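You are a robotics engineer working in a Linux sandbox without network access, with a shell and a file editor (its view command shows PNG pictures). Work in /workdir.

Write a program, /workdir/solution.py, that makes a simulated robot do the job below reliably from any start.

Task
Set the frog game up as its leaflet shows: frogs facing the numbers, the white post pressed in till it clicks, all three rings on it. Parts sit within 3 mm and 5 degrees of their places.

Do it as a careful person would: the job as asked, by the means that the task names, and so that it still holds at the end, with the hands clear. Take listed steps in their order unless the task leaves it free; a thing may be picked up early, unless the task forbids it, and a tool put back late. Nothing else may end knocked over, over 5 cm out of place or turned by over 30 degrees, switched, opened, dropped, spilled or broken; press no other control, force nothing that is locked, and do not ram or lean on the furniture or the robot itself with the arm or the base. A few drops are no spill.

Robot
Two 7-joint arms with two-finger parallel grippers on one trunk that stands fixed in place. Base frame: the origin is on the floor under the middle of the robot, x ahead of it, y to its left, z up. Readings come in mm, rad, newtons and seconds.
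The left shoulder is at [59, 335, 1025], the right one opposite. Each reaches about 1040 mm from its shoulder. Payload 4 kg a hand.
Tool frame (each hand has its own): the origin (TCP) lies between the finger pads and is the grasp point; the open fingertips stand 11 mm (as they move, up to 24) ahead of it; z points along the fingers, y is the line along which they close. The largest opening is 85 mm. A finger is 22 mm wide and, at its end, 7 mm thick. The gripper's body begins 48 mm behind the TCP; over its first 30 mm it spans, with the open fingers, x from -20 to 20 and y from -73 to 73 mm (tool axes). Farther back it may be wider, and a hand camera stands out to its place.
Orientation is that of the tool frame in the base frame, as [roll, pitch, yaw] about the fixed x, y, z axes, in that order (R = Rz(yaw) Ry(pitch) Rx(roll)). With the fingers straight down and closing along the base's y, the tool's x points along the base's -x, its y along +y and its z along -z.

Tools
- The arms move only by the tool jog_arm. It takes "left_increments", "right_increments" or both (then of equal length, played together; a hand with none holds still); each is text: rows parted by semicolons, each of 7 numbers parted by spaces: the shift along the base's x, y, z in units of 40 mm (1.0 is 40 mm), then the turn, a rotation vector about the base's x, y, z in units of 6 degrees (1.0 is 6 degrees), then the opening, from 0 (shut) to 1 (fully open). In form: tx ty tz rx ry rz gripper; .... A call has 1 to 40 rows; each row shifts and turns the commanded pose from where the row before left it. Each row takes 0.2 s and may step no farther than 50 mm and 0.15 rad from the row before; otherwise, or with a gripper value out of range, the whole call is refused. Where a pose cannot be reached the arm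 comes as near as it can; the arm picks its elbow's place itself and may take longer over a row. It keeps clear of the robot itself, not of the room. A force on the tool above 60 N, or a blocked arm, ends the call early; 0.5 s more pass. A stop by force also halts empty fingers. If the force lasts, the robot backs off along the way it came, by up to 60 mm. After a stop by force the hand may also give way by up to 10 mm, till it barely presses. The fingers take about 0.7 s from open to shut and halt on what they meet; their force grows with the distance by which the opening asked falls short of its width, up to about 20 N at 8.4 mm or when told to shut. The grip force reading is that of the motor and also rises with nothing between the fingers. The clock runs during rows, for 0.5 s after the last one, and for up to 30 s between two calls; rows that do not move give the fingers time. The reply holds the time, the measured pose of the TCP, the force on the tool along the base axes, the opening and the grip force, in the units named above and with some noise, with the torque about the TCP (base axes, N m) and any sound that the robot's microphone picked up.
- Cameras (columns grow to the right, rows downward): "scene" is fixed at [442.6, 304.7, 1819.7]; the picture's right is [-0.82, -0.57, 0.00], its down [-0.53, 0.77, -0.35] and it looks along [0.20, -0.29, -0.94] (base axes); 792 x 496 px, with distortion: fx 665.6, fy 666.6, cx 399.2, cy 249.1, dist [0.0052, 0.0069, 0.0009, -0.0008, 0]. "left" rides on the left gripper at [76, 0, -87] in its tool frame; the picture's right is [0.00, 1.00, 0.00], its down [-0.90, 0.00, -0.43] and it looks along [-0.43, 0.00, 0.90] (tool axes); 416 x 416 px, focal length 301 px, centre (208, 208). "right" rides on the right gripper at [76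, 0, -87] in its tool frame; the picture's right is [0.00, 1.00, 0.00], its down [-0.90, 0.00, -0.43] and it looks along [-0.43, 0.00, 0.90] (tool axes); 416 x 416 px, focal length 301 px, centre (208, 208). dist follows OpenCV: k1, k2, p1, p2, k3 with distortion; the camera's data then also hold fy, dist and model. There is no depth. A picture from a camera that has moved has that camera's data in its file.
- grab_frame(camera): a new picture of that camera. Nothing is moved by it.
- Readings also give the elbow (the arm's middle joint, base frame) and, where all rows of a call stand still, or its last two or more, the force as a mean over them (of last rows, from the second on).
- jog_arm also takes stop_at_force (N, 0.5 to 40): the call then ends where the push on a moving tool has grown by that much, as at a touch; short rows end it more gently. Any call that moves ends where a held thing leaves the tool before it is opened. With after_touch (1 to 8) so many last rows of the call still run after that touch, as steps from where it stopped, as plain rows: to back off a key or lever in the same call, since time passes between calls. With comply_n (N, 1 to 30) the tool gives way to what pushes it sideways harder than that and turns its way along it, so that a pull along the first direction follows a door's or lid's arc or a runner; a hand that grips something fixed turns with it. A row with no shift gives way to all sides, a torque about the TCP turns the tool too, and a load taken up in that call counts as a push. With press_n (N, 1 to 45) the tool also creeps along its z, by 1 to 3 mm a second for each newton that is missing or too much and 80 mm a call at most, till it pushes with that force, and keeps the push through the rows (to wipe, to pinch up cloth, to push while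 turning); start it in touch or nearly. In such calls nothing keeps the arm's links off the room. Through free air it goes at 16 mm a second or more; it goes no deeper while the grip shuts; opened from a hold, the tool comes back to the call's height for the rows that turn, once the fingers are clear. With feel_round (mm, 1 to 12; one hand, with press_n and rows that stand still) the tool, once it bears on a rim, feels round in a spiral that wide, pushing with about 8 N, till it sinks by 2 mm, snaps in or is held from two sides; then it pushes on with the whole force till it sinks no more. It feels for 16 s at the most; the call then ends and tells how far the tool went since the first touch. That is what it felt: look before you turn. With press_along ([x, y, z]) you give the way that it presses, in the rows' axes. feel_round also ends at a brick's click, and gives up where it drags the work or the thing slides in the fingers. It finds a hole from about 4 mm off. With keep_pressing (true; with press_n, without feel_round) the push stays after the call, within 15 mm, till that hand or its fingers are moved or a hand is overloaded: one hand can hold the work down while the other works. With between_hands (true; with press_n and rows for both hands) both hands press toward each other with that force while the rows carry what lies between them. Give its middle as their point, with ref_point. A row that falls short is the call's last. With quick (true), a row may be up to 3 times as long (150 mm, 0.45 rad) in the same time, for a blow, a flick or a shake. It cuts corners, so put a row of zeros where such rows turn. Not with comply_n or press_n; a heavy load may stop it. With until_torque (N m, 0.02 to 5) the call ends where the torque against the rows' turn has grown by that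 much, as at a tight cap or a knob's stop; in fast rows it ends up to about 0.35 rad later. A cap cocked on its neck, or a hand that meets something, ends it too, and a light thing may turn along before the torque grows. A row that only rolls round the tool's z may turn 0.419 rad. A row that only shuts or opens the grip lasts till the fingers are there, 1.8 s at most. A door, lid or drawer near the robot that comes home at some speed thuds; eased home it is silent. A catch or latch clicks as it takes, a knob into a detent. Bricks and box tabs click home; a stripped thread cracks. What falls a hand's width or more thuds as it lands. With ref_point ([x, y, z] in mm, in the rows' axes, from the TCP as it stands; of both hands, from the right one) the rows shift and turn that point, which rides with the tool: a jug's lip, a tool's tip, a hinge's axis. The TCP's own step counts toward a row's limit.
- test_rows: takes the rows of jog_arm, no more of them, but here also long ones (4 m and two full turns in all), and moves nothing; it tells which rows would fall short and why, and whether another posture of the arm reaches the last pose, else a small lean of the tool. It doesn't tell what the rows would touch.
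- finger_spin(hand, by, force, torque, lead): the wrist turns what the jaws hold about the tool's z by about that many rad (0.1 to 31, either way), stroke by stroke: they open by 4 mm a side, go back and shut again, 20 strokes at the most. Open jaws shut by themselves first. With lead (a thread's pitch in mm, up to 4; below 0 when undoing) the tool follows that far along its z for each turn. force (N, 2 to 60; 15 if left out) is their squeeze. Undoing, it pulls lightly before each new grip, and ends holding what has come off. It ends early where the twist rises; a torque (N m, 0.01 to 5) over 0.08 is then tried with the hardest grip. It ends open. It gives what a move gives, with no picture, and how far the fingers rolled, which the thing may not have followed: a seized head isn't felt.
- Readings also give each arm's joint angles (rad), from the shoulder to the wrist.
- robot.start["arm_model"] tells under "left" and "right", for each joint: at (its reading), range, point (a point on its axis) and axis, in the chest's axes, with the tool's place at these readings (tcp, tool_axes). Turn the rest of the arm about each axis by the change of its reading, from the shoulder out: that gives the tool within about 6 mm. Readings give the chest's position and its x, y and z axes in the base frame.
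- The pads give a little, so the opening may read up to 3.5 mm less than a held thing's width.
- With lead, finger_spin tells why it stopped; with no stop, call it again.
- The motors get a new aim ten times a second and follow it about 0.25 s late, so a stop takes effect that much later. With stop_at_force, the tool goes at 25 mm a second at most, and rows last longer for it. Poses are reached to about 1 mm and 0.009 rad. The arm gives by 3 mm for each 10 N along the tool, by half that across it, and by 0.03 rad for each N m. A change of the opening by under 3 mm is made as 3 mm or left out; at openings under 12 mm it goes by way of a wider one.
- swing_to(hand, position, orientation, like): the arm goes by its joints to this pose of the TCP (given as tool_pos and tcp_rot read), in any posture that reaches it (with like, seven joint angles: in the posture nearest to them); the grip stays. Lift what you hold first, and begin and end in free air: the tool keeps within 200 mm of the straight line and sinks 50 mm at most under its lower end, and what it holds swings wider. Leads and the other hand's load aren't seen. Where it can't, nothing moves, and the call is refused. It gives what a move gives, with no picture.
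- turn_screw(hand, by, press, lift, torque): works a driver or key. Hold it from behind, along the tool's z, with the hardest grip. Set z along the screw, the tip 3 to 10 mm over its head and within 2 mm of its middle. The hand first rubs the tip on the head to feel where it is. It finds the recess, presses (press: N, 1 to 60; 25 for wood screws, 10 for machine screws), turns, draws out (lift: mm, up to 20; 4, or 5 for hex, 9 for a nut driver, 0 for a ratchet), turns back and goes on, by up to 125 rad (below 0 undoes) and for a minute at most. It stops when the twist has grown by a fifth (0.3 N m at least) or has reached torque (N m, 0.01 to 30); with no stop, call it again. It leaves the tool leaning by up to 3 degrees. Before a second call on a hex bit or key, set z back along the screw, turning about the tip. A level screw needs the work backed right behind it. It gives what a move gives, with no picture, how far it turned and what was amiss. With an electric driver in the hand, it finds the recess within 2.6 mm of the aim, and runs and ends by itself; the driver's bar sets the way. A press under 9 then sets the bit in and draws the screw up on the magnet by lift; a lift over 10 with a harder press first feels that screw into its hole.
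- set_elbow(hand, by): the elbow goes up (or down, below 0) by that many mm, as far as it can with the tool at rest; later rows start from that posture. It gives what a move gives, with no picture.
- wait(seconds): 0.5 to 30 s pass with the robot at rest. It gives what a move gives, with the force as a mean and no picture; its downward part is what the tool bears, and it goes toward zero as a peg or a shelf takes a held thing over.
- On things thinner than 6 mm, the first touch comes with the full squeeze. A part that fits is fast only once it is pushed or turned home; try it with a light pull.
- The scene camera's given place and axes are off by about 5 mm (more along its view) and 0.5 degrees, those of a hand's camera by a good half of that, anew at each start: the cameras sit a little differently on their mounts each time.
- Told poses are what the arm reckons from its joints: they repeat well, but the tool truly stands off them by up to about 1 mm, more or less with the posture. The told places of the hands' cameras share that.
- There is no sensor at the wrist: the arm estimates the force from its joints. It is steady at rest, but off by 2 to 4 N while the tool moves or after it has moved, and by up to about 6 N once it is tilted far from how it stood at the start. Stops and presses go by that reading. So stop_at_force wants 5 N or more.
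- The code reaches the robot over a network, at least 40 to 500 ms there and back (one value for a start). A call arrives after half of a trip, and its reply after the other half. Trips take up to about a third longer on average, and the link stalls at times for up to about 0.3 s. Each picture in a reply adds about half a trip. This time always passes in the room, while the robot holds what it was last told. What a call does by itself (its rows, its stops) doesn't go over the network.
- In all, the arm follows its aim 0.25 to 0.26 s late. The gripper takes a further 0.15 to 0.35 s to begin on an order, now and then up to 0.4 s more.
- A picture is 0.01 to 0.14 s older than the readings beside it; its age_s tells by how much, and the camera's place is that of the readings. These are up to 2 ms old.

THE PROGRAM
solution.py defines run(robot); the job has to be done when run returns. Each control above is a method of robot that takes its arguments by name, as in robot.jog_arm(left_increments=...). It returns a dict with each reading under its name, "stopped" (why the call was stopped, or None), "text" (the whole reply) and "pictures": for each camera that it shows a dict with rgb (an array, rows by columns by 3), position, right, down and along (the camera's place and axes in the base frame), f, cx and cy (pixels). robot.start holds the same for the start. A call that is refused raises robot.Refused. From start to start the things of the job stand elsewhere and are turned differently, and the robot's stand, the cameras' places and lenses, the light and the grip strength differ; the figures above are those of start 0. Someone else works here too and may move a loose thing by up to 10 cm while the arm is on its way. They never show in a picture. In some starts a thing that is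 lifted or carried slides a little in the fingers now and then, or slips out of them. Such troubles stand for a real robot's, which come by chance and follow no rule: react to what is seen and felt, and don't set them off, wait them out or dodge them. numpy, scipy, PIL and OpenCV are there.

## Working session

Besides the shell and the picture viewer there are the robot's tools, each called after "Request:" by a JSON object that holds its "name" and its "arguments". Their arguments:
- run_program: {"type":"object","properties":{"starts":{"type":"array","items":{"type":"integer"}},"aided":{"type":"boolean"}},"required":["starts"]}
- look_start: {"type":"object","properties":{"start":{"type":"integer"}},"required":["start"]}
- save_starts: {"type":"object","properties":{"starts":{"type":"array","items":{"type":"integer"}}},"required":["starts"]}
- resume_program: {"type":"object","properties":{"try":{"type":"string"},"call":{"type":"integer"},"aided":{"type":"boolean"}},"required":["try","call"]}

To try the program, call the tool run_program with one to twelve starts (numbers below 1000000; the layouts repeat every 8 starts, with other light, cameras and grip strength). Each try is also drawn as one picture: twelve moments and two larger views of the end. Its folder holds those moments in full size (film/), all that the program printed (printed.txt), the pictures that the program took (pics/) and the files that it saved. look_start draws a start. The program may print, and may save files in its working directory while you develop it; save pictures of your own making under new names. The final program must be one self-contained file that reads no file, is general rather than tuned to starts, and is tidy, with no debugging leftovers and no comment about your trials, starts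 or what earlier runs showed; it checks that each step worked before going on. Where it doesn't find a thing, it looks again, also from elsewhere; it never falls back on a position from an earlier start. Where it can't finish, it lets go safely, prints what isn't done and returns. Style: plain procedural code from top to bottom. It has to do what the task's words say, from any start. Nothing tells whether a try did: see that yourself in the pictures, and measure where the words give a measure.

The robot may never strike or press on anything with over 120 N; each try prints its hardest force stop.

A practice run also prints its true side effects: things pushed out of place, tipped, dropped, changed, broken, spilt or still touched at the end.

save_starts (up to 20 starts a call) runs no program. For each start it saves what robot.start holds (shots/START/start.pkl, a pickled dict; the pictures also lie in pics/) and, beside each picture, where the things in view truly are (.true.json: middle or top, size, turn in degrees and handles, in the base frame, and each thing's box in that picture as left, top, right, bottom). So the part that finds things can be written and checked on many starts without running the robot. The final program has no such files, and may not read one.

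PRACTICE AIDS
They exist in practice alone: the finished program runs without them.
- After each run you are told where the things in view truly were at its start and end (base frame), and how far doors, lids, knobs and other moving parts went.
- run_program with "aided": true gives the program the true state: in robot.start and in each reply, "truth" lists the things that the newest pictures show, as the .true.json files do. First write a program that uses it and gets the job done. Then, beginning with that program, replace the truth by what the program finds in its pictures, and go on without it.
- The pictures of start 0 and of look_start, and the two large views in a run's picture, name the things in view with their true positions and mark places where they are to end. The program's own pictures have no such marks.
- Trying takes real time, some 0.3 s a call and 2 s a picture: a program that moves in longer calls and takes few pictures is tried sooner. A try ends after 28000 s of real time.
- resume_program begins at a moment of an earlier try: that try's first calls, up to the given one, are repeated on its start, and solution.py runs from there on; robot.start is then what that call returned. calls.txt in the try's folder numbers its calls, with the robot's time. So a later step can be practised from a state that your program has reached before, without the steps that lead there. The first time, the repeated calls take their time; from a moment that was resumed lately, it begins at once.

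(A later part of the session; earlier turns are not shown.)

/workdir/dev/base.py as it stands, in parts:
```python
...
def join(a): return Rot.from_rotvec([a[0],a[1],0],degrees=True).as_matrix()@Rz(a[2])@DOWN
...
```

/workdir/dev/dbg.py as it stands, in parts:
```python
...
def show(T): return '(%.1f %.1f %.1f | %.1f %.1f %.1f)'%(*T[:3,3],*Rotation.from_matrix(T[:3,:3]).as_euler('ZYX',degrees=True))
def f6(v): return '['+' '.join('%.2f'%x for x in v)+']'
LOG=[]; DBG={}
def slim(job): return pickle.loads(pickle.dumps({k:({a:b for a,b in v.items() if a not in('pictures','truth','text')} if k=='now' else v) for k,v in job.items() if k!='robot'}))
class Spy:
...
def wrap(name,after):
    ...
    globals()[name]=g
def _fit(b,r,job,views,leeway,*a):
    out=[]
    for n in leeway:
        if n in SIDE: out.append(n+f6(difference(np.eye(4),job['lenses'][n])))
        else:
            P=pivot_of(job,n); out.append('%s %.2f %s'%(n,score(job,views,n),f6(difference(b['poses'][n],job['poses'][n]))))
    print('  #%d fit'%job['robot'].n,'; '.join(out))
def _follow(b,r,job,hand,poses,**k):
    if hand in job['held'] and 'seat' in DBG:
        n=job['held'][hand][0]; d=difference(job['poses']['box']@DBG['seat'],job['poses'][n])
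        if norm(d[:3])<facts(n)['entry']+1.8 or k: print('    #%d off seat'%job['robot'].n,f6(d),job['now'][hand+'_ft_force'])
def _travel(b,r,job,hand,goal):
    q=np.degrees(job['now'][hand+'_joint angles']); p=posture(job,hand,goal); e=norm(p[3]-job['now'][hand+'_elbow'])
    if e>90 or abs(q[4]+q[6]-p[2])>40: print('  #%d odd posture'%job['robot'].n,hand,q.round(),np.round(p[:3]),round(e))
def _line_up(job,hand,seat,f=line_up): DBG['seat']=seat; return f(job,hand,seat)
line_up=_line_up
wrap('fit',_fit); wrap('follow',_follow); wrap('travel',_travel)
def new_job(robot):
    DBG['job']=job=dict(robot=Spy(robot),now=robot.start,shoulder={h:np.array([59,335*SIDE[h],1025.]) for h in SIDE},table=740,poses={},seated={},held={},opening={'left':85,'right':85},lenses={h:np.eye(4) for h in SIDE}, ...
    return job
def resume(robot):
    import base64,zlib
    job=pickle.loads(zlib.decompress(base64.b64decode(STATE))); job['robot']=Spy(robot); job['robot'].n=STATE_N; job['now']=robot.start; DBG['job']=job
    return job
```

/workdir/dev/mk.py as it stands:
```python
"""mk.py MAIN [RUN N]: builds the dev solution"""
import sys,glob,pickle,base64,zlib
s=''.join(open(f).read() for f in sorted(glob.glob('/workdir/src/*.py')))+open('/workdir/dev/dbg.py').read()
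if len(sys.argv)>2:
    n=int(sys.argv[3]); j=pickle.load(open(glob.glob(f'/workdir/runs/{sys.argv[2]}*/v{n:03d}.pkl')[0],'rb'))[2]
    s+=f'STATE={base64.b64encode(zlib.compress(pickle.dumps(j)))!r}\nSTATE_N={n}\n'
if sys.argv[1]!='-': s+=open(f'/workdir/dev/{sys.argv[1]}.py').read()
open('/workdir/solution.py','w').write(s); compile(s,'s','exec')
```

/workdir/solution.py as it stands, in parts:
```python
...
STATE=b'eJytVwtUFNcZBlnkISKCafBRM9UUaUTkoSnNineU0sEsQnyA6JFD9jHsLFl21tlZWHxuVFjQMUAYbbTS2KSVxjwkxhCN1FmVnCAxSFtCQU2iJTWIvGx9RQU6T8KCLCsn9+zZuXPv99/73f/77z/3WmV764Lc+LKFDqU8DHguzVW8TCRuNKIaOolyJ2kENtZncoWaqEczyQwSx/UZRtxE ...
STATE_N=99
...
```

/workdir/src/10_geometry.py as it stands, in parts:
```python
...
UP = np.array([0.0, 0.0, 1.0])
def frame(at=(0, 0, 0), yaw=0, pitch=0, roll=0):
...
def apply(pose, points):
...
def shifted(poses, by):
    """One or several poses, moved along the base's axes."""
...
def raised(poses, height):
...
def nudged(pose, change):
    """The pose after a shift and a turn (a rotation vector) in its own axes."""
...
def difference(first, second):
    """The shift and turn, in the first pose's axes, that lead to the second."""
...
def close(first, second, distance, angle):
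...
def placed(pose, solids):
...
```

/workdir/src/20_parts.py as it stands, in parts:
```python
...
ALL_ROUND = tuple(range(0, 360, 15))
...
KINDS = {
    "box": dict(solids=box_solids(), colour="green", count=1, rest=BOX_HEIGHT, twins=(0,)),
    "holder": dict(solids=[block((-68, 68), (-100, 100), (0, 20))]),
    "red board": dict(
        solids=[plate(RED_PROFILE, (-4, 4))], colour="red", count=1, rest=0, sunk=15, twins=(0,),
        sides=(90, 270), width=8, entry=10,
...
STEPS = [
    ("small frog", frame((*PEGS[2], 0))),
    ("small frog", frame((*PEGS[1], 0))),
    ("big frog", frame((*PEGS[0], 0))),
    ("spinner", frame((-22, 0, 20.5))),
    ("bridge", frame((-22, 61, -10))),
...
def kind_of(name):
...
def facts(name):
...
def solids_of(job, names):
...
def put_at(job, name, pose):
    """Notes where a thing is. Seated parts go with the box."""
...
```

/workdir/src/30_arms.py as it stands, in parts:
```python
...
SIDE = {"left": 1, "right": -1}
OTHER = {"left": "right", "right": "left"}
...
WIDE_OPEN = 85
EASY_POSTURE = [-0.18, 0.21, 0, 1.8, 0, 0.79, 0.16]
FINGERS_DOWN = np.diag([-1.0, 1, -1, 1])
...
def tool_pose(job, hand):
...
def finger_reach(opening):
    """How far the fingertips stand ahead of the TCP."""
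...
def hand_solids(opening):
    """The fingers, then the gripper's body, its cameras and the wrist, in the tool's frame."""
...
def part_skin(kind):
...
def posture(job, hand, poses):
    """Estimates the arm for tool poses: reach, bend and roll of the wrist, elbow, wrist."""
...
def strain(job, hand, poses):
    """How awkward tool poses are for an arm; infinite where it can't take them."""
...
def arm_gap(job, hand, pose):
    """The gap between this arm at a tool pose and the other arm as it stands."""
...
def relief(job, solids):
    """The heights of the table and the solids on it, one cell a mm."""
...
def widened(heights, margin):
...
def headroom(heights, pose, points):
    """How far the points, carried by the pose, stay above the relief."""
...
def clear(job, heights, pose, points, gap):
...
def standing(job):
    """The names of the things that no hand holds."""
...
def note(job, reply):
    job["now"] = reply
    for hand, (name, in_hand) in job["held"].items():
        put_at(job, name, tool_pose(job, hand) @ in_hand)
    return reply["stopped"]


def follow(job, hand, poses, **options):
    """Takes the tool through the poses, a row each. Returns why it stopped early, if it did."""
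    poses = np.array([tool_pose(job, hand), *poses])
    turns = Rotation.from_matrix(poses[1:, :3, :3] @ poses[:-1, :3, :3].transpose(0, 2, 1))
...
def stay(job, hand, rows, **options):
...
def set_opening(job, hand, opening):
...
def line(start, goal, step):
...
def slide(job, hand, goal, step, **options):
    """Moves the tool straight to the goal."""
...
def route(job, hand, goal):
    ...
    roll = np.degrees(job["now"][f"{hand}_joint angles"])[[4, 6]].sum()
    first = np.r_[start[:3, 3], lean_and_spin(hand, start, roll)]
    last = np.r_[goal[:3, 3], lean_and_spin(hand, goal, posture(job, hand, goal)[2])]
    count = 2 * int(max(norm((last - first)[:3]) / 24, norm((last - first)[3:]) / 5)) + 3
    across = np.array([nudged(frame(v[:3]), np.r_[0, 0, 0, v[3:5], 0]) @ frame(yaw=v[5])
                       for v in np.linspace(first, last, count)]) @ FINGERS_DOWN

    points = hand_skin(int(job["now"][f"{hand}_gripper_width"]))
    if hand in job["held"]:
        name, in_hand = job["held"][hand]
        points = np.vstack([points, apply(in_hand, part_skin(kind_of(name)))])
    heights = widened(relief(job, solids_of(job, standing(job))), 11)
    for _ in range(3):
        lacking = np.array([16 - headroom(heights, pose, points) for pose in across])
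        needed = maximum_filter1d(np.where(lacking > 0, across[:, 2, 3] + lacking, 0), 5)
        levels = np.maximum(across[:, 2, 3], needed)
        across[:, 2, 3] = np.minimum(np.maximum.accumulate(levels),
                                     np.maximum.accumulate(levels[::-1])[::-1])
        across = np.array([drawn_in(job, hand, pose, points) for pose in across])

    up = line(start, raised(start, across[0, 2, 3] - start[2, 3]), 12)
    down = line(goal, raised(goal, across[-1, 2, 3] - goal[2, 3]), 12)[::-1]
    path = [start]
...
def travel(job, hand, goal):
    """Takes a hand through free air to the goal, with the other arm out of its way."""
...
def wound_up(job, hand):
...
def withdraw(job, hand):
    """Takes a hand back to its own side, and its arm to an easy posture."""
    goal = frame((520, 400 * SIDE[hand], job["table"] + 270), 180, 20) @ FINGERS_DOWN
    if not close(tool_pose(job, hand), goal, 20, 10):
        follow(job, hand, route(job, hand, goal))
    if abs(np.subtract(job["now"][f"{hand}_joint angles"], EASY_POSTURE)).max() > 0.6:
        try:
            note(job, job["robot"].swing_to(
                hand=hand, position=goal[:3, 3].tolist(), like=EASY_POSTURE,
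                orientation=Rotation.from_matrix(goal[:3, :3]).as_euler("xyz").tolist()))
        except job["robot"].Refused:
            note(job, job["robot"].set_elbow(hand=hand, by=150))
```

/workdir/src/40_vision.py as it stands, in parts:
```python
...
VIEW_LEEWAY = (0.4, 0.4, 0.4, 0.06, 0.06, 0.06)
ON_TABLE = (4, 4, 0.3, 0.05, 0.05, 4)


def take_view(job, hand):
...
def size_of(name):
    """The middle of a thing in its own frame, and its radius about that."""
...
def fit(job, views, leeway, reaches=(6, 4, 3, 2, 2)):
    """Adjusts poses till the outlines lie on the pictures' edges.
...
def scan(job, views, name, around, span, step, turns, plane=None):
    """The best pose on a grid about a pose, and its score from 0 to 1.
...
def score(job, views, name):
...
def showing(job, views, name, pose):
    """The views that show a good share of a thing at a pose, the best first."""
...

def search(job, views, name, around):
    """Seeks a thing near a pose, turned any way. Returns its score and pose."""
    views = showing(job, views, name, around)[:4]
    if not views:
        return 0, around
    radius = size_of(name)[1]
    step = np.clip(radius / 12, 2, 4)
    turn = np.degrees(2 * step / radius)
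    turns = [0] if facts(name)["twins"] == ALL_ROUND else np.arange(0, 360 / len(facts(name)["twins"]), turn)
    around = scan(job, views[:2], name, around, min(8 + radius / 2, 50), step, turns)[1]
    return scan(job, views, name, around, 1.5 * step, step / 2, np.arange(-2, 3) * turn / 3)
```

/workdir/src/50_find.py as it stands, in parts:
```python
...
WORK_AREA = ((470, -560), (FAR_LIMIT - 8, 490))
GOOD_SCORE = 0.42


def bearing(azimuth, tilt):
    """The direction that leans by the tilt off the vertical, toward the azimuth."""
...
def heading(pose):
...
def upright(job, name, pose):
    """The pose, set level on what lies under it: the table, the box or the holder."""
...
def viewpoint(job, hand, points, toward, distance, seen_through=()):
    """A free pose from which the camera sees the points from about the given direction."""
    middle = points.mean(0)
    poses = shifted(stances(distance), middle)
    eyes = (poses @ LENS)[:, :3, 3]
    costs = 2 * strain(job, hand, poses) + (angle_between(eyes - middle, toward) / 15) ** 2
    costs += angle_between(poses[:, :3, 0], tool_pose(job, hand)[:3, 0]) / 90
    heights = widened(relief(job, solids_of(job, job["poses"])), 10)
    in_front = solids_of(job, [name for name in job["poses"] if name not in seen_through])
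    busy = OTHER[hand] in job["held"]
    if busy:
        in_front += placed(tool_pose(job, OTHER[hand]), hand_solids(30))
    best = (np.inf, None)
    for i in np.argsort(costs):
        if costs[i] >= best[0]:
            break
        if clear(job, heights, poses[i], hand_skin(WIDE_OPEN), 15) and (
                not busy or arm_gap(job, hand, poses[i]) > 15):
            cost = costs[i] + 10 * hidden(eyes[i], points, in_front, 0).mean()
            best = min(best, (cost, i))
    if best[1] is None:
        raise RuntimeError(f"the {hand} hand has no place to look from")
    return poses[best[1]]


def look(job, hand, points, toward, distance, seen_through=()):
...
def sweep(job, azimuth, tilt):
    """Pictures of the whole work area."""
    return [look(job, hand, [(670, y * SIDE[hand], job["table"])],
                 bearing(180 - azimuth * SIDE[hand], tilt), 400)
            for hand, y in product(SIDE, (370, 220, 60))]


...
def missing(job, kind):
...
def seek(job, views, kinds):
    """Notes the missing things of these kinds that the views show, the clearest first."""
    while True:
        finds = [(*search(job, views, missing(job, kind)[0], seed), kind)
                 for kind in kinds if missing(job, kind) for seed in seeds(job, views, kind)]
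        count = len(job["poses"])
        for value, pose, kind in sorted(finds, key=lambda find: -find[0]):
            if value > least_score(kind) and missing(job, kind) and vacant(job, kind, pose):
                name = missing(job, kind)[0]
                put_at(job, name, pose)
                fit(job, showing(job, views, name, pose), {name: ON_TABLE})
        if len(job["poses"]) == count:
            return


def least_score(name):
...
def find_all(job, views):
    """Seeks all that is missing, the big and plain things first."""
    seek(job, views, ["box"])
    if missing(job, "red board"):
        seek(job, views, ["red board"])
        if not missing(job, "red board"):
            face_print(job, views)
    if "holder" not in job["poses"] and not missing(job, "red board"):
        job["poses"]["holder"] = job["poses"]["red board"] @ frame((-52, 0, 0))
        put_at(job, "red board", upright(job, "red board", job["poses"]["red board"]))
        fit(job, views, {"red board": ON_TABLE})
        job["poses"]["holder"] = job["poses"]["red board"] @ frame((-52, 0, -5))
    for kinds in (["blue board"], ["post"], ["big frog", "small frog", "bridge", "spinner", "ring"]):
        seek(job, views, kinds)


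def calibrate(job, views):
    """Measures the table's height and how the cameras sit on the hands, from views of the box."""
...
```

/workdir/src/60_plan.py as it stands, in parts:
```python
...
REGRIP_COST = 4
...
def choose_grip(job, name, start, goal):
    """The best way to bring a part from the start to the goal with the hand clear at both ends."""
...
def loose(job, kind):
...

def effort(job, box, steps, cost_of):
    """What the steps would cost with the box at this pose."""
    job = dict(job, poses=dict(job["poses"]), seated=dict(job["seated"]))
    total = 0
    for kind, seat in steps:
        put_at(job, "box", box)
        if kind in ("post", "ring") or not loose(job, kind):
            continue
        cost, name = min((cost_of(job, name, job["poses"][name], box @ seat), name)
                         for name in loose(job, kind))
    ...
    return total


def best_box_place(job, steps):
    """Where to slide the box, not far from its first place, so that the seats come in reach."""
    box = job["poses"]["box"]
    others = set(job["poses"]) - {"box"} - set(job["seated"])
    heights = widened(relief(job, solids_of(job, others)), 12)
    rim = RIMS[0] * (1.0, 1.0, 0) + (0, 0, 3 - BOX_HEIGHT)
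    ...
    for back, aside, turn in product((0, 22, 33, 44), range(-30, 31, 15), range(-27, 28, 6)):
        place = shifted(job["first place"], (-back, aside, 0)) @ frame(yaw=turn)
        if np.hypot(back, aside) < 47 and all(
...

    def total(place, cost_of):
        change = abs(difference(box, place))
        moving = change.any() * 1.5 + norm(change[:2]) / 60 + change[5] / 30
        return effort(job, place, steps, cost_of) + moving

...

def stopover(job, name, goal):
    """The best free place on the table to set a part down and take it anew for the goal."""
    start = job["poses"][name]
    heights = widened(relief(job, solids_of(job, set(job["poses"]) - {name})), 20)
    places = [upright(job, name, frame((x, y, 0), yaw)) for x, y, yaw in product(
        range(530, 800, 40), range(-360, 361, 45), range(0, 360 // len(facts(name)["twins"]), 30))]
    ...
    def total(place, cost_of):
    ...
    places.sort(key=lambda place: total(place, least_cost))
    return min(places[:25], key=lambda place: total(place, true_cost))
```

```bash
cd /workdir; python - <<'E'
def sub(p,a,b):
    s=open(p).read(); assert s.count(a)==1,(p,a,s.count(a)); open(p,'w').write(s.replace(a,b))
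p='src/40_vision.py'; s=open(p).read(); i=s.index('def search(')
open(p,'w').write(s[:i]+'''def search(job, views, name, around):
    """Seeks a thing near a pose, turned any way. Returns its score and pose."""
    views = showing(job, views, name, around)[:4]
    if not views:
        return 0, around
    radius, twins = size_of(name)[1], facts(name)["twins"]
    step = np.clip(radius / 12, 2, 4)
    turn = np.degrees(2 * step / radius)
    sectors = np.array_split(np.arange(0, 360 / len(twins), turn), max(4 // len(twins), 1))
    finds = []
    for turns in sectors:
        rough = scan(job, views[:2], name, around, min(8 + radius / 2, 50), step, turns)[1]
        fine = np.arange(-2, 3) * turn / 3 if twins != ALL_ROUND else [0]
        finds.append(scan(job, views, name, rough, 1.5 * step, step / 2, fine))
    return max(finds, key=lambda find: find[0])


''')

p='src/30_arms.py'
sub(p,'''    for hand, (name, in_hand) in job["held"].items():
        put_at(job, name, tool_pose(job, hand) @ in_hand)
    return reply["stopped"]
''','''    for hand, (name, in_hand) in job["held"].items():
        put_at(job, name, tool_pose(job, hand) @ in_hand)
        if reply[f"{hand}_gripper_width"] < facts(name)["width"] - 5:
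            del job["held"][hand]
            forget(job, name)
            raise RuntimeError(f"the {name} slipped out of the fingers")
    return reply["stopped"]
''')
sub(p,'''    if hand in job["held"]:
        name, in_hand = job["held"][hand]
        points = np.vstack([points, apply(in_hand, part_skin(kind_of(name)))])
    heights = widened(relief(job, solids_of(job, standing(job))), 11)
    for _ in range(3):
        lacking = np.array([16 - headroom(heights, pose, points) for pose in across])
''','''    name, in_hand = job["held"].get(hand, (None, None))
    if name:
        points = np.vstack([points, apply(in_hand, part_skin(kind_of(name)))])
    heights = widened(relief(job, solids_of(job, set(job["poses"]) - {name})), 11)
    for _ in range(3):
        lacking = np.array([18 - headroom(heights, pose, points) for pose in across])
''')
sub(p,'''    if abs(np.subtract(job["now"][f"{hand}_joint angles"], EASY_POSTURE)).max() > 0.6:
''','''    unease = abs(np.subtract(job["now"][f"{hand}_joint angles"], EASY_POSTURE)).max()
    if unease > 0.6 and (hand not in job["held"] or wound_up(job, hand)):
''')
s=open(p).read(); open(p,'w').write(s.rstrip()+'\n\n\n')

p='src/20_parts.py'
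s=open(p).read(); open(p,'w').write(s.rstrip()+'''


def forget(job, name):
    """Strikes a thing from the notes. Seated parts come back when the box is found again."""
    job["seated"].pop(name, None)
    for gone in [name, *job["seated"]] if name == "box" else [name]:
        job["poses"].pop(gone, None)


def open_steps(job):
    return [(kind, seat) for kind, seat in STEPS
            if not any(close(seat, taken, 1, 360) for taken in job["seated"].values())]


''')

p='src/50_find.py'
sub(p,'''        in_front += placed(tool_pose(job, OTHER[hand]), hand_solids(30))
''','''        width = int(job["now"][f"{OTHER[hand]}_gripper_width"])
        in_front += placed(tool_pose(job, OTHER[hand]), hand_solids(width))
''')
sub(p,"arm_gap(job, hand, poses[i]) > 15","arm_gap(job, hand, poses[i]) > 40")
sub(p,'''            for hand, y in product(SIDE, (370, 220, 60))]''','''            for hand, y in product(SIDE, (370, 220, 60)) if hand not in job["held"]]''')
sub(p,'''        count = len(job["poses"])
        for value, pose, kind in sorted(finds, key=lambda find: -find[0]):
''','''        finds = [(value - 0.1 * sum(close(pose, old, 8, 360) for old in job["doubted"]), pose, kind)
                 for value, pose, kind in finds]
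        count = len(job["poses"])
        for value, pose, kind in sorted(finds, key=lambda find: -find[0]):
''')
sub(p,'''    seek(job, views, ["box"])
    if missing(job, "red board"):''','''    seek(job, views, ["box"])
    if missing(job, "box"):
        return
    if missing(job, "red board"):''')
s=open(p).read(); open(p,'w').write(s.rstrip()+'''
    for name in set(job["poses"]) - {"box"}:
        forget(job, name)


def still_there(job, views, name):
    """Measures a standing thing anew. Tells whether the views show it at about its known place."""
    value, pose = scan(job, views, name, job["poses"][name], 6, 1, (-4, -2, 0, 2, 4))
    if value < least_score(name) - 0.07:
        return False
    put_at(job, name, pose)
    fit(job, views, {name: ON_TABLE}, (4, 3, 2, 2))
    return True


def sits_right(job, views, name):
    """Whether the views show a seated part in its seat."""
    seat = job["poses"]["box"] @ job["seated"][name]
    put_at(job, name, seat)
    fit(job, views, {name: IN_SEAT}, (4, 3, 2, 2))
    right = score(job, views, name) > least_score(name) - 0.1 and close(seat, job["poses"][name], 3.5, 5)
    put_at(job, name, seat)
    return right


def review(job, views):
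    """Forgets the things that the views show to be gone from their places."""
    for name in sorted(set(standing(job)) - {"holder"}, key=lambda name: name != "box"):
        seen = name in job["poses"] and showing(job, views, name, job["poses"][name])
        if seen and not (sits_right if name in job["seated"] else still_there)(job, seen, name):
            forget(job, name)


def survey(job):
    """Looks the table over, and again from elsewhere while something is missing."""
    for hand in job["held"]:
        withdraw(job, hand)
    for azimuth, tilt in SWEEPS:
        views = sweep(job, azimuth, tilt)
        review(job, views)
        find_all(job, views)
        if not job["calibrated"] and not missing(job, "box"):
            calibrate(job, views)
            find_all(job, views)
            job["calibrated"] = True
        if not any(missing(job, kind) for kind, _ in STEPS):
            return
    if missing(job, "box"):
        raise RuntimeError("the box is not to be seen")


''')
sub(p,"GOOD_SCORE = 0.42\n","GOOD_SCORE = 0.42\nSWEEPS = [(0, 25), (45, 40), (-30, 12)]\n")
sub('src/40_vision.py',"ON_TABLE = (4, 4, 0.3, 0.05, 0.05, 4)\n","ON_TABLE = (4, 4, 0.3, 0.05, 0.05, 4)\nIN_SEAT = (1.5, 1.5, 1.5, 1.5, 1.5, 1.5)\n")

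p='src/60_plan.py'
sub(p,'''    return min(places[:25], key=lambda place: total(place, true_cost))''','''    return min(((total(place, true_cost), place) for place in places[:25]),
               key=lambda option: option[0], default=(np.inf, None))


def next_way(job, kind, seat):
    """How to take a part for a seat: straight there, or first to a place on the table."""
    names, goal = loose(job, kind), job["poses"]["box"] @ seat
    if not names:
        raise RuntimeError(f"no loose {kind} is to be seen")
    best = min((choose_grip(job, name, job["poses"][name], goal) for name in names),
               key=lambda way: way["cost"])
    best["seats"] = True
    for name in names if best["cost"] > 3 + REGRIP_COST else []:
        cost, place = stopover(job, name, goal)
        if cost + REGRIP_COST < best["cost"]:
            best = choose_grip(job, name, job["poses"][name], place)
            best.update(cost=cost + REGRIP_COST, seats=False)
    if best["cost"] == np.inf:
        raise RuntimeError(f"no grip brings a {kind} to its seat")
    return best

''')
sub(p,'''for the goal."""
    start = job["poses"][name]''','''for the goal."""
    start = job["poses"][name]''')
sub(p,'''    """The best free place on the table to set a part down and take it anew for the goal."""''','''    """The cost and place of the best way to set a part down and take it anew for the goal."""''')
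sub(p,"places = [upright(job, name, frame((x, y, 0), yaw)) for x, y, yaw in product(","places = [frame((x, y, job[\"table\"] + facts(name)[\"rest\"]), yaw) for x, y, yaw in product(")
E
cat > src/70_handle.py <<'E'
# ---------------------------------------------------------------- handling parts

IN_HAND = (2.5, 0.3, 2.5, 0.4, 3, 0.4)
BOX_LEEWAY = (1.5, 1.5, 1, 0.15, 0.15, 0.5)
DOWNWARD = [0, 0, -1]


def confirm(job, hand, name):
    """Measures a standing thing anew from where the hand is."""
    if not still_there(job, [take_view(job, hand)], name):
        job["doubted"].append(job["poses"][name])
        forget(job, name)
        raise RuntimeError(f"the {name} is not where it was")


def lift(job, hand, height):
    slide(job, hand, raised(tool_pose(job, hand), height), 5)


def take(job, way):
    name, hand = way["name"], way["hand"]
    pick = job["poses"][name] @ way["grip"]
    top = max(corners[:, 2].max() for corners, _ in solids_of(job, [name]))
    job["opening"][hand] = way["opening"]
    travel(job, hand, raised(pick, max(top + 35 - pick[2, 3], 55)))
    confirm(job, hand, name)
    pick = job["poses"][name] @ way["grip"]
    slide(job, hand, raised(pick, tool_pose(job, hand)[2, 3] - pick[2, 3]), 5)
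    if slide(job, hand, raised(pick, 4), 5, stop_at_force=12) or slide(job, hand, pick, 2):
        raise RuntimeError(f"the fingers met something on their way to the {name}")
    if abs(set_opening(job, hand, 0) - facts(name)["width"] + 1) > 3:
        raise RuntimeError(f"the fingers missed the {name}")
    off = difference(pick, tool_pose(job, hand)) * (1, 0, 1, 0, 1, 0)
    job["held"][hand] = (name, inv(nudged(way["grip"], off)))
    job["aim"] = (inv(job["poses"]["box"]) @ way["end"], way["seats"])
    lift(job, hand, 22)


def over_seat(job, hand, seat, height):
    """The tool pose that holds its part at a height over a seat."""
    return raised(job["poses"]["box"] @ seat, height) @ inv(job["held"][hand][1])


def height_over(job, name, seat):
    return (job["poses"][name] - job["poses"]["box"] @ seat)[2, 3]


def watch(job, hand, seat):
    """Brings the free hand's camera to the side of the held part. Returns the hands that see it."""
    name, watcher = job["held"][hand][0], OTHER[hand]
    points = part_skin(kind_of(name))
    points = apply(raised(job["poses"]["box"] @ seat, 10), points[::len(points) // 40 + 1])
    across = tool_pose(job, hand)[:3, 1]
    across = across * np.sign(across @ (job["shoulder"][watcher] - points[0]))
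    job["opening"][watcher] = WIDE_OPEN
    try:
        travel(job, watcher, viewpoint(job, watcher, points, across + 0.8 * UP, 230, [name]))
    except RuntimeError:
        if hand not in job["held"]:
            raise
        withdraw(job, watcher)
        return [hand]
    return [hand, watcher]


def measure_held(job, hand, cameras):
    """Finds how the part lies in the fingers, where it may have slid, and where the box stands."""
    name = job["held"][hand][0]
    views = [take_view(job, camera) for camera in cameras]
    before = score(job, views, name)
    value, pose = scan(job, views, name, job["poses"][name], 12, 1.5, range(-15, 16, 3),
                       tool_pose(job, hand) @ frame(roll=90))
    if value > before + 0.05:
        put_at(job, name, pose)
    fit(job, views, {name: IN_HAND, "box": BOX_LEEWAY})
    return views


def press_home(job, hand, seat):
    """Lowers the held part into its seat, feeling for the opening if it meets a rim."""
    name = job["held"][hand][0]
    slide(job, hand, over_seat(job, hand, seat, 4), 1.5, stop_at_force=9)
    if height_over(job, name, seat) > 6:
        stay(job, hand, 3, press_n=12, press_along=DOWNWARD, feel_round=4)
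    stay(job, hand, 5, press_n=12, press_along=DOWNWARD)
    if name == "post":
        stay(job, hand, 6, press_n=32, press_along=DOWNWARD)


def release(job, hand):
    name, _ = job["held"].pop(hand)
    set_opening(job, hand, facts(name)["width"] + 7)
    lift(job, hand, 30)


def deliver(job):
    """Brings the held part to its seat, or to its place on the table, and lets go of it there."""
    (hand, (name, _)), = job["held"].items()
    seat, seats = job["aim"]
    entry = facts(name)["entry"] if seats else 0
    put_at(job, "box", upright(job, "box", job["poses"]["box"]))
    travel(job, hand, over_seat(job, hand, seat, entry + 20))
    cameras = watch(job, hand, seat)
    for heights in ((14, 9, 5), (3.5, 1.5)):
        views = measure_held(job, hand, cameras)
        seen = showing(job, views, "box", job["poses"]["box"])
        if seats and seen and score(job, seen, "box") < GOOD_SCORE:
            raise RuntimeError("the box is not where it was")
        for height in heights:
            slide(job, hand, over_seat(job, hand, seat, entry + height), 2)
    if seats:
        press_home(job, hand, seat)
        measure_held(job, hand, cameras)
        if height_over(job, name, seat) > 3:
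            raise RuntimeError(f"the {name} did not go into its seat")
    else:
        stay(job, hand, 5, press_n=7, press_along=DOWNWARD)
    release(job, hand)
    views = [take_view(job, camera) for camera in cameras]
    if seats:
        job["seated"][name] = seat
        if not sits_right(job, views, name):
            raise RuntimeError(f"the {name} may not sit right")
    else:
        put_at(job, name, upright(job, name, job["poses"][name]))
    withdraw(job, OTHER[hand])


def drag_box(job, place):
    """Slides the box, with a finger in each of its outer front holes."""
    box = job["poses"]["box"]
    grip = frame((-68, 0, -9), 180, 10) @ FINGERS_DOWN @ frame((0, 0, -finger_reach(65)))
    hand = min(SIDE, key=lambda hand: strain(job, hand, np.array([box, place]) @ grip).sum())
    job["opening"][hand] = WIDE_OPEN
    travel(job, hand, raised(box @ grip, 70))
    confirm(job, hand, "box")
    box = job["poses"]["box"]
    slide(job, hand, raised(box @ grip, 20), 10)
    if slide(job, hand, box @ grip, 4, stop_at_force=12) or abs(set_opening(job, hand, 0) - 67) > 9:
        raise RuntimeError("the fingers missed the holes of the box")
    job["box dragged"] = True
    for _ in range(3):
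        grip = inv(box) @ tool_pose(job, hand)
        follow(job, hand, [pose @ grip for pose in line(box, place, 3) + [place]])
        put_at(job, "box", upright(job, "box", tool_pose(job, hand) @ inv(grip)))
        views = [take_view(job, hand)]
        put_at(job, "box", scan(job, views, "box", job["poses"]["box"], 12, 2, range(-9, 10))[1])
        fit(job, views, {"box": ON_TABLE})
        box = job["poses"]["box"]
        if close(box, place, 3, 1.5):
            break
    set_opening(job, hand, 80)
    lift(job, hand, 70)
    confirm(job, hand, "box")


E
cat > src/80_run.py <<'E'
# ---------------------------------------------------------------- the job

ATTEMPTS = 10


def begin(robot):
    chest, axes = np.array(robot.start["chest position"]), np.array(robot.start["chest axes"])
    return {"robot": robot, "now": robot.start, "table": chest[2] - 285,
            "shoulder": {hand: chest + (59, 335 * SIDE[hand], 0) @ axes for hand in SIDE},
            "opening": dict.fromkeys(SIDE, WIDE_OPEN), "lenses": dict.fromkeys(SIDE, np.eye(4)),
            "gains": {}, "poses": {}, "seated": {}, "held": {}, "doubted": [],
            "calibrated": False, "box dragged": False}


def assemble(job):
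    """Does the leaflet's open steps in their order."""
    if not job["seated"] and not job["held"] and not job["box dragged"]:
        place = best_box_place(job)
        if not close(place, job["poses"]["box"], 2, 1):
            drag_box(job, place)
    while open_steps(job):
        if not job["held"]:
            take(job, next_way(job, *open_steps(job)[0]))
        deliver(job)


def inspect(job):
    """Looks the finished game over from the front, with either hand."""
    middle = [apply(job["poses"]["box"], (0, 0, 25))]
    front = heading(job["poses"]["box"]) + 180
    review(job, [look(job, hand, middle, bearing(front - 25 * SIDE[hand], 35), 290) for hand in SIDE])
    if open_steps(job) or missing(job, "box"):
        raise RuntimeError("a part has left its seat")


def back_off(job):
    """Frees the fingers of what they don't hold, and raises the hands that are low."""
    for hand in SIDE:
        if hand not in job["held"]:
            set_opening(job, hand, job["now"][f"{hand}_gripper_width"] + 7)
        if tool_pose(job, hand)[2, 3] < job["table"] + 190:
            lift(job, hand, 50)


def put_aside(job):
    """Sets a part that is still held on a free place of the table."""
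    for hand, (name, in_hand) in list(job["held"].items()):
        place = min(free_places(job, name), key=lambda place: strain(job, hand, place @ inv(in_hand)))
        travel(job, hand, raised(place, 15) @ inv(in_hand))
        slide(job, hand, raised(place, -5) @ inv(in_hand), 2, stop_at_force=7)
        release(job, hand)


def clear_hands(job):
    for hand in SIDE:
        withdraw(job, hand)


def attempt(job, *actions):
    """Does the actions in turn. Tells whether all of them worked."""
    try:
        for action in actions:
            action(job)
    except (RuntimeError, job["robot"].Refused) as trouble:
        print(f"Trouble: {trouble}.")
        return False
    return True


def run(robot):
    job = begin(robot)
    for _ in range(ATTEMPTS):
        if attempt(job, survey, assemble, inspect):
            break
        attempt(job, back_off)
    attempt(job, put_aside)
    attempt(job, clear_hands)
    undone = [kind for kind, _ in open_steps(job)]
    print("Not set up: " + ", ".join(undone) if undone else "The frog game is set up.")
E
python - <<'E'
def sub(p,a,b):
    s=open(p).read(); assert s.count(a)==1,(p,a,s.count(a)); open(p,'w').write(s.replace(a,b))
p='/workdir/src/60_plan.py'
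sub(p,'def effort(job, box, steps, cost_of):','def effort(job, box, cost_of):')
sub(p,'for kind, seat in steps:','for kind, seat in STEPS:')
sub(p,'def best_box_place(job, steps):\n    """Where to slide the box, not far from its first place, so that the seats come in reach."""','def best_box_place(job):\n    """Where to slide the box, not far from its place, so that the seats come in reach."""')
sub(p,'''set(job["poses"]) - {"box"} - set(job["seated"])
    heights = widened(relief(job, solids_of(job, others)), 12)''','''set(job["poses"]) - {"box"}
    heights = widened(relief(job, solids_of(job, others)), 12)''')
sub(p,'shifted(job["first place"], ','shifted(box, ')
sub(p,'effort(job, place, steps, cost_of)','effort(job, place, cost_of)')
s=open(p).read(); i=s.index('def stopover'); j=s.index('    def total(place, cost_of):\n        return cost_of(job, name, start')
s=s[:i]+'''def free_places(job, name):
    """Poses on the table at which a part would have room around it."""
    heights = widened(relief(job, solids_of(job, set(job["poses"]) - {name})), 20)
    points, yaws = part_skin(kind_of(name)), range(0, 360 // len(facts(name)["twins"]), 30)
    places = [frame((x, y, job["table"] + facts(name)["rest"]), yaw)
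              for x, y, yaw in product(range(530, 800, 40), range(-360, 361, 45), yaws)]
    return [place for place in places if clear(job, heights, place, points, -1)
            and apply(place, points)[:, 0].min() > WORK_AREA[0][0] + 25]


def stopover(job, name, goal):
    """The cost and place of the best way to set a part down and take it anew for the goal."""
    start, places = job["poses"][name], free_places(job, name)

'''+s[j:]
open(p,'w').write(s.rstrip()+'\n\n\n')
p='/workdir/dev/dbg.py'
s=open(p).read(); i=s.index('def _follow(')
s=s[:i]+'''def _follow(b,r,job,hand,poses,**k):
    if hand in job['held'] and 'aim' in job:
        n=job['held'][hand][0]; d=difference(job['poses']['box']@job['aim'][0],job['poses'][n])
        if k and 'press_n' not in k or 'press_n' in k: print('    #%d off seat'%job['robot'].n,f6(d),job['now'][hand+'_ft_force'])
def _travel(b,r,job,hand,goal):
    q=np.degrees(job['now'][hand+'_joint angles']); p=posture(job,hand,goal); e=norm(p[3]-job['now'][hand+'_elbow'])
    if e>200 or abs(q[4]+q[6]-p[2])>40: print('  #%d odd posture'%job['robot'].n,hand,q.round(),np.round(p[:3]),round(e))
def _way(b,r,job,*a): print('==',r['name'],r['hand'],'cost %.1f'%r['cost'],'' if r['seats'] else 'STOPOVER '+show(r['end']),'t',job['now']['t'],'call',job['robot'].n)
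def _watch(b,r,job,hand,seat):
    if len(r)<2: print('  NO WATCHER')
def _survey(b,r,job): print('survey #%d'%job['robot'].n,'; '.join('%s %.0f %.0f %.0f %.0f'%(n,*P[:3,3],heading(P)) for n,P in job['poses'].items() if n not in job['seated']),'MISSING',[m for k in KINDS if k!='holder' for m in missing(job,k)])
def _sits(b,r,job,views,name):
    if not r: print('  NOT SITTING',name)
def quiet(name):
    f=globals()[name]
    def g(*a,**k):
        DBG['q']=DBG.get('q',0)+1
        try: return f(*a,**k)
        finally: DBG['q']-=1
    globals()[name]=g
wrap('fit',_fit); wrap('follow',_follow); wrap('travel',_travel); wrap('next_way',_way); wrap('watch',_watch); wrap('survey',_survey); wrap('sits_right',_sits); quiet('find_all')
def begin(robot,f=begin):
    if 'STATE' in globals():
        import base64,zlib
        job=f(robot); job.update(pickle.loads(zlib.decompress(base64.b64decode(STATE)))); job['now']=robot.start; job['robot']=Spy(robot); job['robot'].n=STATE_N
    else: job=f(robot); job['robot']=Spy(robot)
    DBG['job']=job
    return job
def attempt(job,*actions,f=attempt):
    r=f(job,*actions)
    if not r:
        DBG.setdefault('tr',[]).append(job['robot'].n); print('   at call',job['robot'].n)
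    return r
def run(robot,f=run):
    f(robot); print(' \\n'*40+'troubles at',DBG.get('tr'))
'''
s=s.replace("def _fit(b,r,job,views,leeway,*a):\n","def _fit(b,r,job,views,leeway,*a):\n    if DBG.get('q'): return\n")
open(p,'w').write(s)
E
sed -i 's/gains={})/gains={},doubted=[])/' dev/lib.py
python dev/f3.py r014; cat > dev/e11.py <<'E'
ATTEMPTS=3
def survey(job,f=survey):
    if DBG.get('first'): return f(job)
    DBG['first']=1; job['calibrated']=job['box dragged']=True
E
python dev/mk.py e11 015 256
```

```text
r014 27s boox 0.73 | rerd 0.75 | bl1 0.66 | br1 0.70 | bl2 0.61 | br2 0.70 | biog 0.70 | sm1 0.66 | sm2 0.61 | sper 0.55 | ri1 0.67 | ri2 0.72 | ri3 0.73 | post 0.48
```

Request:
{"name": "resume_program", "arguments": {"try": "015_start0", "call": 256}}

```text
start 0: the program ran to its end; ended at 1197 s after 208 calls; force stops 0; side effects: none; picture: runs/016_start0/film.png
truly, at the start (base frame, mm): frog game box middle [739.0, -10.0, 786.0], turned -85.0 degrees; red back board middle [719.0, -281.0, 804.0], turned -86.0 degrees; blue side board middle [666.0, -265.0, 791.0], turned -86.0 degrees; brass bridge middle [539.0, -161.0, 761.0], turned -116.0 degrees; blue side board middle [614.0, -269.0, 791.0], turned -86.0 degrees; brass bridge middle [673.0, -435.0, 761.0], turned -55.0 degrees; big brass frog middle [755.0, 268.0, 772.0], turned -59.0 degrees; small brass frog middle [746.0, 349.0, 763.0], turned -65.0 degrees; small brass frog middle [744.0, 158.0, 763.0], turned -100.0 degrees; paddle spinner middle [553.0, 141.0, 755.0], turned -110.0 degrees; throwing ring middle [686.0, 356.0, 744.0], turned -78.0 degrees; throwing ring middle [659.0, 258.0, 744.0], turned -94.0 degrees; throwing ring middle [589.0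, 54.0, 744.0], turned -71.0 degrees; white ring post middle [633.0, -367.0, 775.0], turned -86.0 degrees; board holder middle [667.0, -285.0, 750.0], turned -86.0 degrees
truly, at the end (base frame, mm): frog game box middle [693.0, -23.0, 786.0], turned -113.0 degrees; red back board middle [777.0, -58.0, 852.0], turned -113.0 degrees; blue side board middle [749.0, 62.0, 845.0], turned -23.0 degrees; brass bridge middle [697.0, 41.0, 816.0], turned -113.0 degrees; blue side board middle [615.0, -269.0, 791.0], turned -87.0 degrees; brass bridge middle [653.0, -65.0, 825.0], turned 69.0 degrees; big brass frog middle [735.0, -41.0, 836.0], turned -113.0 degrees; small brass frog middle [762.0, 11.0, 827.0], turned -112.0 degrees; small brass frog middle [717.0, -96.0, 827.0], turned -112.0 degrees; paddle spinner middle [674.0, -15.0, 824.0], turned -113.0 degrees; throwing ring middle [587.0, -79.0, 817.0], turned -87.0 degrees; throwing ring middle [586.0, -80.0, 808.0], turned -102.0 degrees; throwing ring middle [587.0, -80.0, 826.0], turned -68.0 degrees; white ring post middle [587.0, -79.0, 822.0], turned -76.0 degrees; brass roof knob middle [640.0, -540.0, 752.0], turned -90.0 degrees; board holder middle [663.0, -284.0, 750.0], turned -87.0 degrees
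o loose bridge is to be seen.
   at call 418
  #434 fit box 0.70 [-0.45 -0.27 0.09 -0.01 0.01 0.01]
  #434 fit bridge 1 0.73 [0.79 0.49 -0.12 -0.48 1.36 0.43]
  #434 fit big frog 0.61 [0.99 -0.03 -0.72 0.37 -0.03 -0.18]
  #434 fit spinner 0.52 [1.16 0.49 0.30 -0.02 0.47 -0.32]
  #434 fit red board 0.76 [0.34 0.38 -1.13 -0.01 -0.14 -0.05]
  #434 fit small frog 2 0.57 [0.54 0.09 -0.55 0.49 -0.00 0.65]
  #434 fit post 0.78 [-0.03 0.01 -0.41 -0.03 -0.06 0.02]
  #434 fit ring 2 0.69 [-0.61 1.18 0.02 -0.00 -0.00 0.08]
  #434 fit blue board 1 0.71 [-0.10 0.57 -0.04 -0.00 0.01 -0.01]
  #434 fit ring 3 0.73 [-0.44 -1.32 -0.98 0.24 -0.27 -0.17]
  #434 fit small frog 1 0.56 [0.57 0.61 -0.68 0.86 0.78 0.74]
    #444 swing [('hand', 'right')] [0.5, 0.1, -0.3] 85.2 
  #448 fit box 0.59 [0.25 -1.12 0.03 -0.01 -0.00 0.00]
  #448 fit bridge 1 0.56 [0.63 -0.35 0.32 0.62 0.46 -0.49]
  #448 fit big frog 0.51 [0.48 -0.29 -0.88 0.04 0.72 -0.68]
  #448 fit spinner 0.57 [-0.25 0.15 -0.56 0.24 -0.25 0.29]
  #448 fit red board 0.60 [-0.01 0.23 -1.09 -0.02 0.00 -0.01]
  #448 fit small frog 2 0.40 [0.04 -0.01 -0.19 0.01 0.70 0.32]
  #448 fit post 0.58 [0.01 0.02 0.48 -0.03 0.06 0.03]
  #448 fit ring 2 0.75 [-0.49 0.55 0.02 -0.00 0.00 -0.41]
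  #448 fit blue board 1 0.67 [0.81 0.25 -0.03 -0.00 0.01 0.03]
  #448 fit ring 1 0.50 [-0.09 0.77 -1.99 -0.13 0.01 0.03]
  #448 fit ring 3 0.58 [-0.35 -1.11 -0.13 0.42 -0.43 -0.35]
  #448 fit small frog 1 0.32 [0.67 0.43 -0.44 -0.07 0.74 -0.14]
  #461 fit box 0.66 [0.63 0.47 -0.02 -0.01 0.00 -0.02]
  #461 fit bridge 1 0.71 [0.39 0.06 0.81 -0.21 0.98 0.85]
  #461 fit big frog 0.77 [1.34 -0.05 -1.73 0.63 1.29 0.73]
  #461 fit spinner 0.68 [0.33 0.71 -1.40 0.73 -1.65 0.01]
  #461 fit red board 0.78 [0.63 0.25 -0.00 -0.03 -0.42 -0.08]
  #461 fit small frog 2 0.62 [0.75 -0.01 -0.47 0.35 0.27 -0.62]
  #461 fit post 0.67 [0.15 0.10 -1.58 -0.08 0.13 -0.01]
  #461 fit ring 2 0.63 [0.16 0.70 0.01 -0.00 -0.00 0.21]
  #461 fit blue board 1 0.75 [0.25 0.06 -0.02 -0.00 0.00 -0.01]
  #461 fit ring 3 0.76 [-0.20 -1.61 -1.62 0.42 -0.01 0.05]
  #461 fit small frog 1 0.59 [0.33 0.38 -0.15 0.65 0.38 0.78]
survey #461 box 693 -24 804 -23; holder 667 -285 740 4; blue board 1 619 -269 745 7; ring 2 641 -545 740 4; blue board 2 803 70 740 68 MISSING ['bridge 2']
Trouble: no loose bridge is to be seen.
   at call 461
Not set up: bridge, blue board, blue board, ring
 
 
 
 
 
 
 
 
 
 
 
 
 
 
 
 
 
 
 
 
 
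 
 
 
 
 
 
 
 
 
 
 
 
 
 
 
 
 
 
 
troubles at [375, 418, 461]
```

```bash
cd /workdir; cut -c1-200 runs/016_start0/printed.txt | head -75; python - <<'E'
p='/workdir/dev/dbg.py'; s=open(p).read()
s=s.replace("LOG=[]; DBG={}","DBG={}\nsay=print\ndef print(*a):\n    say(*a,file=open('log.txt','a'))\n    if str(a[0]).startswith(('Trouble','Not set','The frog')): say(*a,'#%d'%DBG['job']['robot'].n)")
s=s[:s.index('def attempt(')]
open(p,'w').write(s)
E
```

```text
== post right cost 0.1  t 610.2 call 256
  #258 fit post 0.39 [-0.15 -0.31 -0.00 0.00 0.00 0.05]
  #267 fit post 0.58 [0.40 -0.35 0.03 -0.50 0.20 -0.02]; box 0.77 [0.09 0.01 0.16 -0.03 -0.04 0.09]
  #272 fit post 0.64 [0.17 0.22 0.67 -0.20 0.32 0.00]; box 0.77 [-0.08 0.10 -0.16 0.00 0.01 -0.01]
    #275 off seat [-0.18 0.33 4.74 0.35 0.17 0.04] [0.6, 0.9, 1.2]
    #276 jog_a [('press', 12)] [-4.0, -0.8, 13.3] 10.0 
    #276 off seat [0.66 0.35 3.24 0.35 0.02 0.11] [-4.0, -0.8, 13.3]
    #277 jog_a [('press', 32)] [-3.8, 0.7, 23.5] 10.0 heard: snap
    #277 off seat [2.70 2.79 -13.72 0.57 -0.58 0.18] [-3.8, 0.7, 23.5]
  #279 fit post 0.28 [-0.27 -0.47 0.14 -0.06 0.03 0.02]; box 0.76 [-0.09 -0.31 0.16 0.05 -0.04 0.01]
  #283 fit post 0.68 [-0.05 -0.12 -0.56 -0.40 0.32 0.00]
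== ring 2 left cost 0.1  t 667.0 call 284
  #286 fit ring 2 0.68 [-0.19 0.78 -0.13 0.00 0.00 0.82]
  #296 fit ring 2 0.72 [-0.70 -0.23 -0.75 1.91 1.55 -0.08]; box 0.79 [-0.81 0.63 -0.05 -0.03 0.06 -0.07]
  #301 fit ring 2 0.73 [0.19 0.32 0.60 -0.04 -0.24 0.00]; box 0.78 [-0.12 0.16 -0.07 0.02 0.03 0.07]
    #304 off seat [-0.74 -0.39 2.58 -0.36 0.25 0.25] [0.9, 1.6, 1.4]
    #305 jog_a [('press', 12)] [-1.4, 3.7, 11.5] 27.5 
    #305 off seat [0.46 -1.05 -0.09 -0.56 0.02 0.18] [-1.4, 3.7, 11.5]
  #307 fit ring 2 0.79 [-0.63 0.25 -0.90 -0.96 -0.30 -0.02]; box 0.76 [0.00 -0.18 -0.26 0.01 -0.01 -0.02]
  #311 fit ring 2 0.81 [0.64 -1.33 -0.09 0.46 0.45 -0.11]
    #313 swing [('hand', 'right')] [-0.6, 1.6, -0.6] 85.2 
== ring 1 left cost 0.1  t 737.6 call 313
  #315 fit ring 1 0.71 [0.52 0.24 0.04 0.00 -0.00 0.75]
  #322 odd posture right [-48.  82. -50.  87. -30.  55. 159.] [530.  83. 113.] 204
  #324 fit ring 1 0.71 [-0.65 -0.01 0.42 2.05 1.47 -0.05]; box 0.77 [-0.10 0.07 0.05 0.10 0.04 0.05]
  #329 fit ring 1 0.70 [0.06 -0.31 -1.09 -5.71 -3.27 -0.04]; box 0.76 [0.08 -0.12 -0.11 -0.00 0.01 -0.01]
    #332 off seat [0.23 0.17 4.10 -0.05 -0.36 -0.04] [1.3, 0.8, 3.7]
    #333 jog_a [('press', 12)] [1.1, 0.5, 10.5] 27.5 
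    #333 off seat [1.13 -1.63 1.26 -0.44 -0.59 -0.04] [1.1, 0.5, 10.5]
  #335 fit ring 1 0.66 [0.58 -0.37 -5.49 1.07 0.47 0.08]; box 0.73 [0.12 0.03 -0.25 -0.02 -0.04 0.03]
  #339 fit ring 1 0.82 [0.70 -0.01 -1.29 0.17 -1.03 -0.20]
== ring 3 left cost 0.2  t 801.8 call 340
  #342 fit ring 3 0.73 [0.38 0.61 -0.05 0.00 0.00 1.24]
  #353 fit ring 3 0.79 [-0.26 -0.50 -1.28 -0.21 0.18 -0.04]; box 0.78 [0.29 -0.04 0.04 0.05 0.01 -0.05]
  #358 fit ring 3 0.70 [-0.18 -0.05 0.50 0.29 0.40 0.00]; box 0.78 [-0.13 -0.10 0.12 0.02 0.00 -0.03]
    #361 off seat [-0.93 -0.55 2.80 0.08 -0.13 -0.04] [2.0, -0.1, 0.2]
    #362 jog_a [('press', 12)] [-1.3, 2.2, 11.2] 28.4 
    #362 off seat [0.16 -1.74 0.72 -0.40 -0.30 -0.12] [-1.3, 2.2, 11.2]
  #364 fit ring 3 0.67 [-0.74 0.98 -4.09 1.01 0.93 0.01]; box 0.77 [0.11 -0.06 -0.05 0.00 0.00 0.02]
  #368 fit ring 3 0.74 [0.44 -1.36 1.21 1.37 0.86 0.02]
    #373 swing [('hand', 'left')] [1.3, 1.4, -1.0] 85.2 
  #375 fit box 0.89 [0.46 -0.08 -0.01 -0.01 -0.01 -0.00]
  #375 fit bridge 1 0.73 [0.85 -0.18 -0.56 -0.65 0.98 0.22]
  #375 fit big frog 0.62 [1.03 -0.54 -1.27 -0.08 1.21 -0.15]
  #375 fit blue board 2 0.08 [0.00 1.19 0.03 -0.29 0.75 1.07]
  NOT SITTING blue board 2
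  #375 fit red board 0.79 [0.38 0.35 -1.13 -0.04 -0.10 0.01]
  #375 fit spinner 0.66 [0.79 0.50 -0.92 0.41 -0.66 -0.04]
  #375 fit small frog 2 0.68 [0.39 -0.40 -0.52 -0.19 0.43 -0.84]
  #375 fit post 0.68 [0.03 0.32 0.45 -0.33 0.05 -0.01]
  #375 fit bridge 2 0.59 [-3.71 -0.62 -0.26 -0.17 -1.50 -1.51]
  NOT SITTING bridge 2
  #375 fit blue board 1 0.73 [-0.68 -5.65 4.05 -4.51 0.70 0.19]
  NOT SITTING blue board 1
  #375 fit ring 3 0.75 [0.12 -1.12 -0.24 -0.05 0.19 -0.04]
  #375 fit small frog 1 0.61 [0.41 0.47 -0.61 0.43 0.14 0.60]
Trouble: a part has left its seat.
   at call 375
  #391 fit box 0.70 [-0.01 0.36 -0.02 -0.02 0.01 0.05]
  #391 fit bridge 1 0.69 [0.53 0.46 0.41 -0.30 1.13 0.67]
  #391 fit big frog 0.61 [0.80 -0.03 -0.60 0.26 0.28 0.03]
  #391 fit spinner 0.62 [0.55 0.58 -0.26 -0.20 0.57 0.18]
  #391 fit red board 0.76 [0.32 0.41 -1.21 0.02 -0.13 -0.02]
  #391 fit small frog 2 0.55 [0.15 -0.06 -0.49 -0.06 0.43 0.41]
  #391 fit post 0.78 [-0.12 0.05 -0.61 0.09 -0.08 0.01]
  #391 fit ring 3 0.76 [-0.42 -1.32 -1.06 0.33 -0.25 -0.02]
  #391 fit small frog 1 0.51 [0.51 0.42 -0.49 0.44 0.77 0.80]
  #398 odd posture right [-85.  47. -69. 102.   5.  37.  13.] [461.  53.   9.] 203
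    #401 swing [('hand', 'right')] [-0.5, 0.8, -0.5] 85.2 
  #405 fit box 0.58 [-0.14 -0.29 -0.04 -0.01 0.01 0.01]
  #405 fit bridge 1 0.58 [0.51 -0.26 0.30 0.49 0.45 -0.58]
  #405 fit big frog 0.47 [0.53 -0.23 -0.87 -0.05 0.61 -0.72]
  #405 fit spinner 0.57 [-0.15 0.48 -0.48 0.00 -0.44 0.45]
  #405 fit red board 0.60 [0.01 0.33 -1.17 -0.07 0.02 0.01]
  #405 fit small frog 2 0.39 [0.08 0.01 -0.50 -0.04 0.80 0.32]
```

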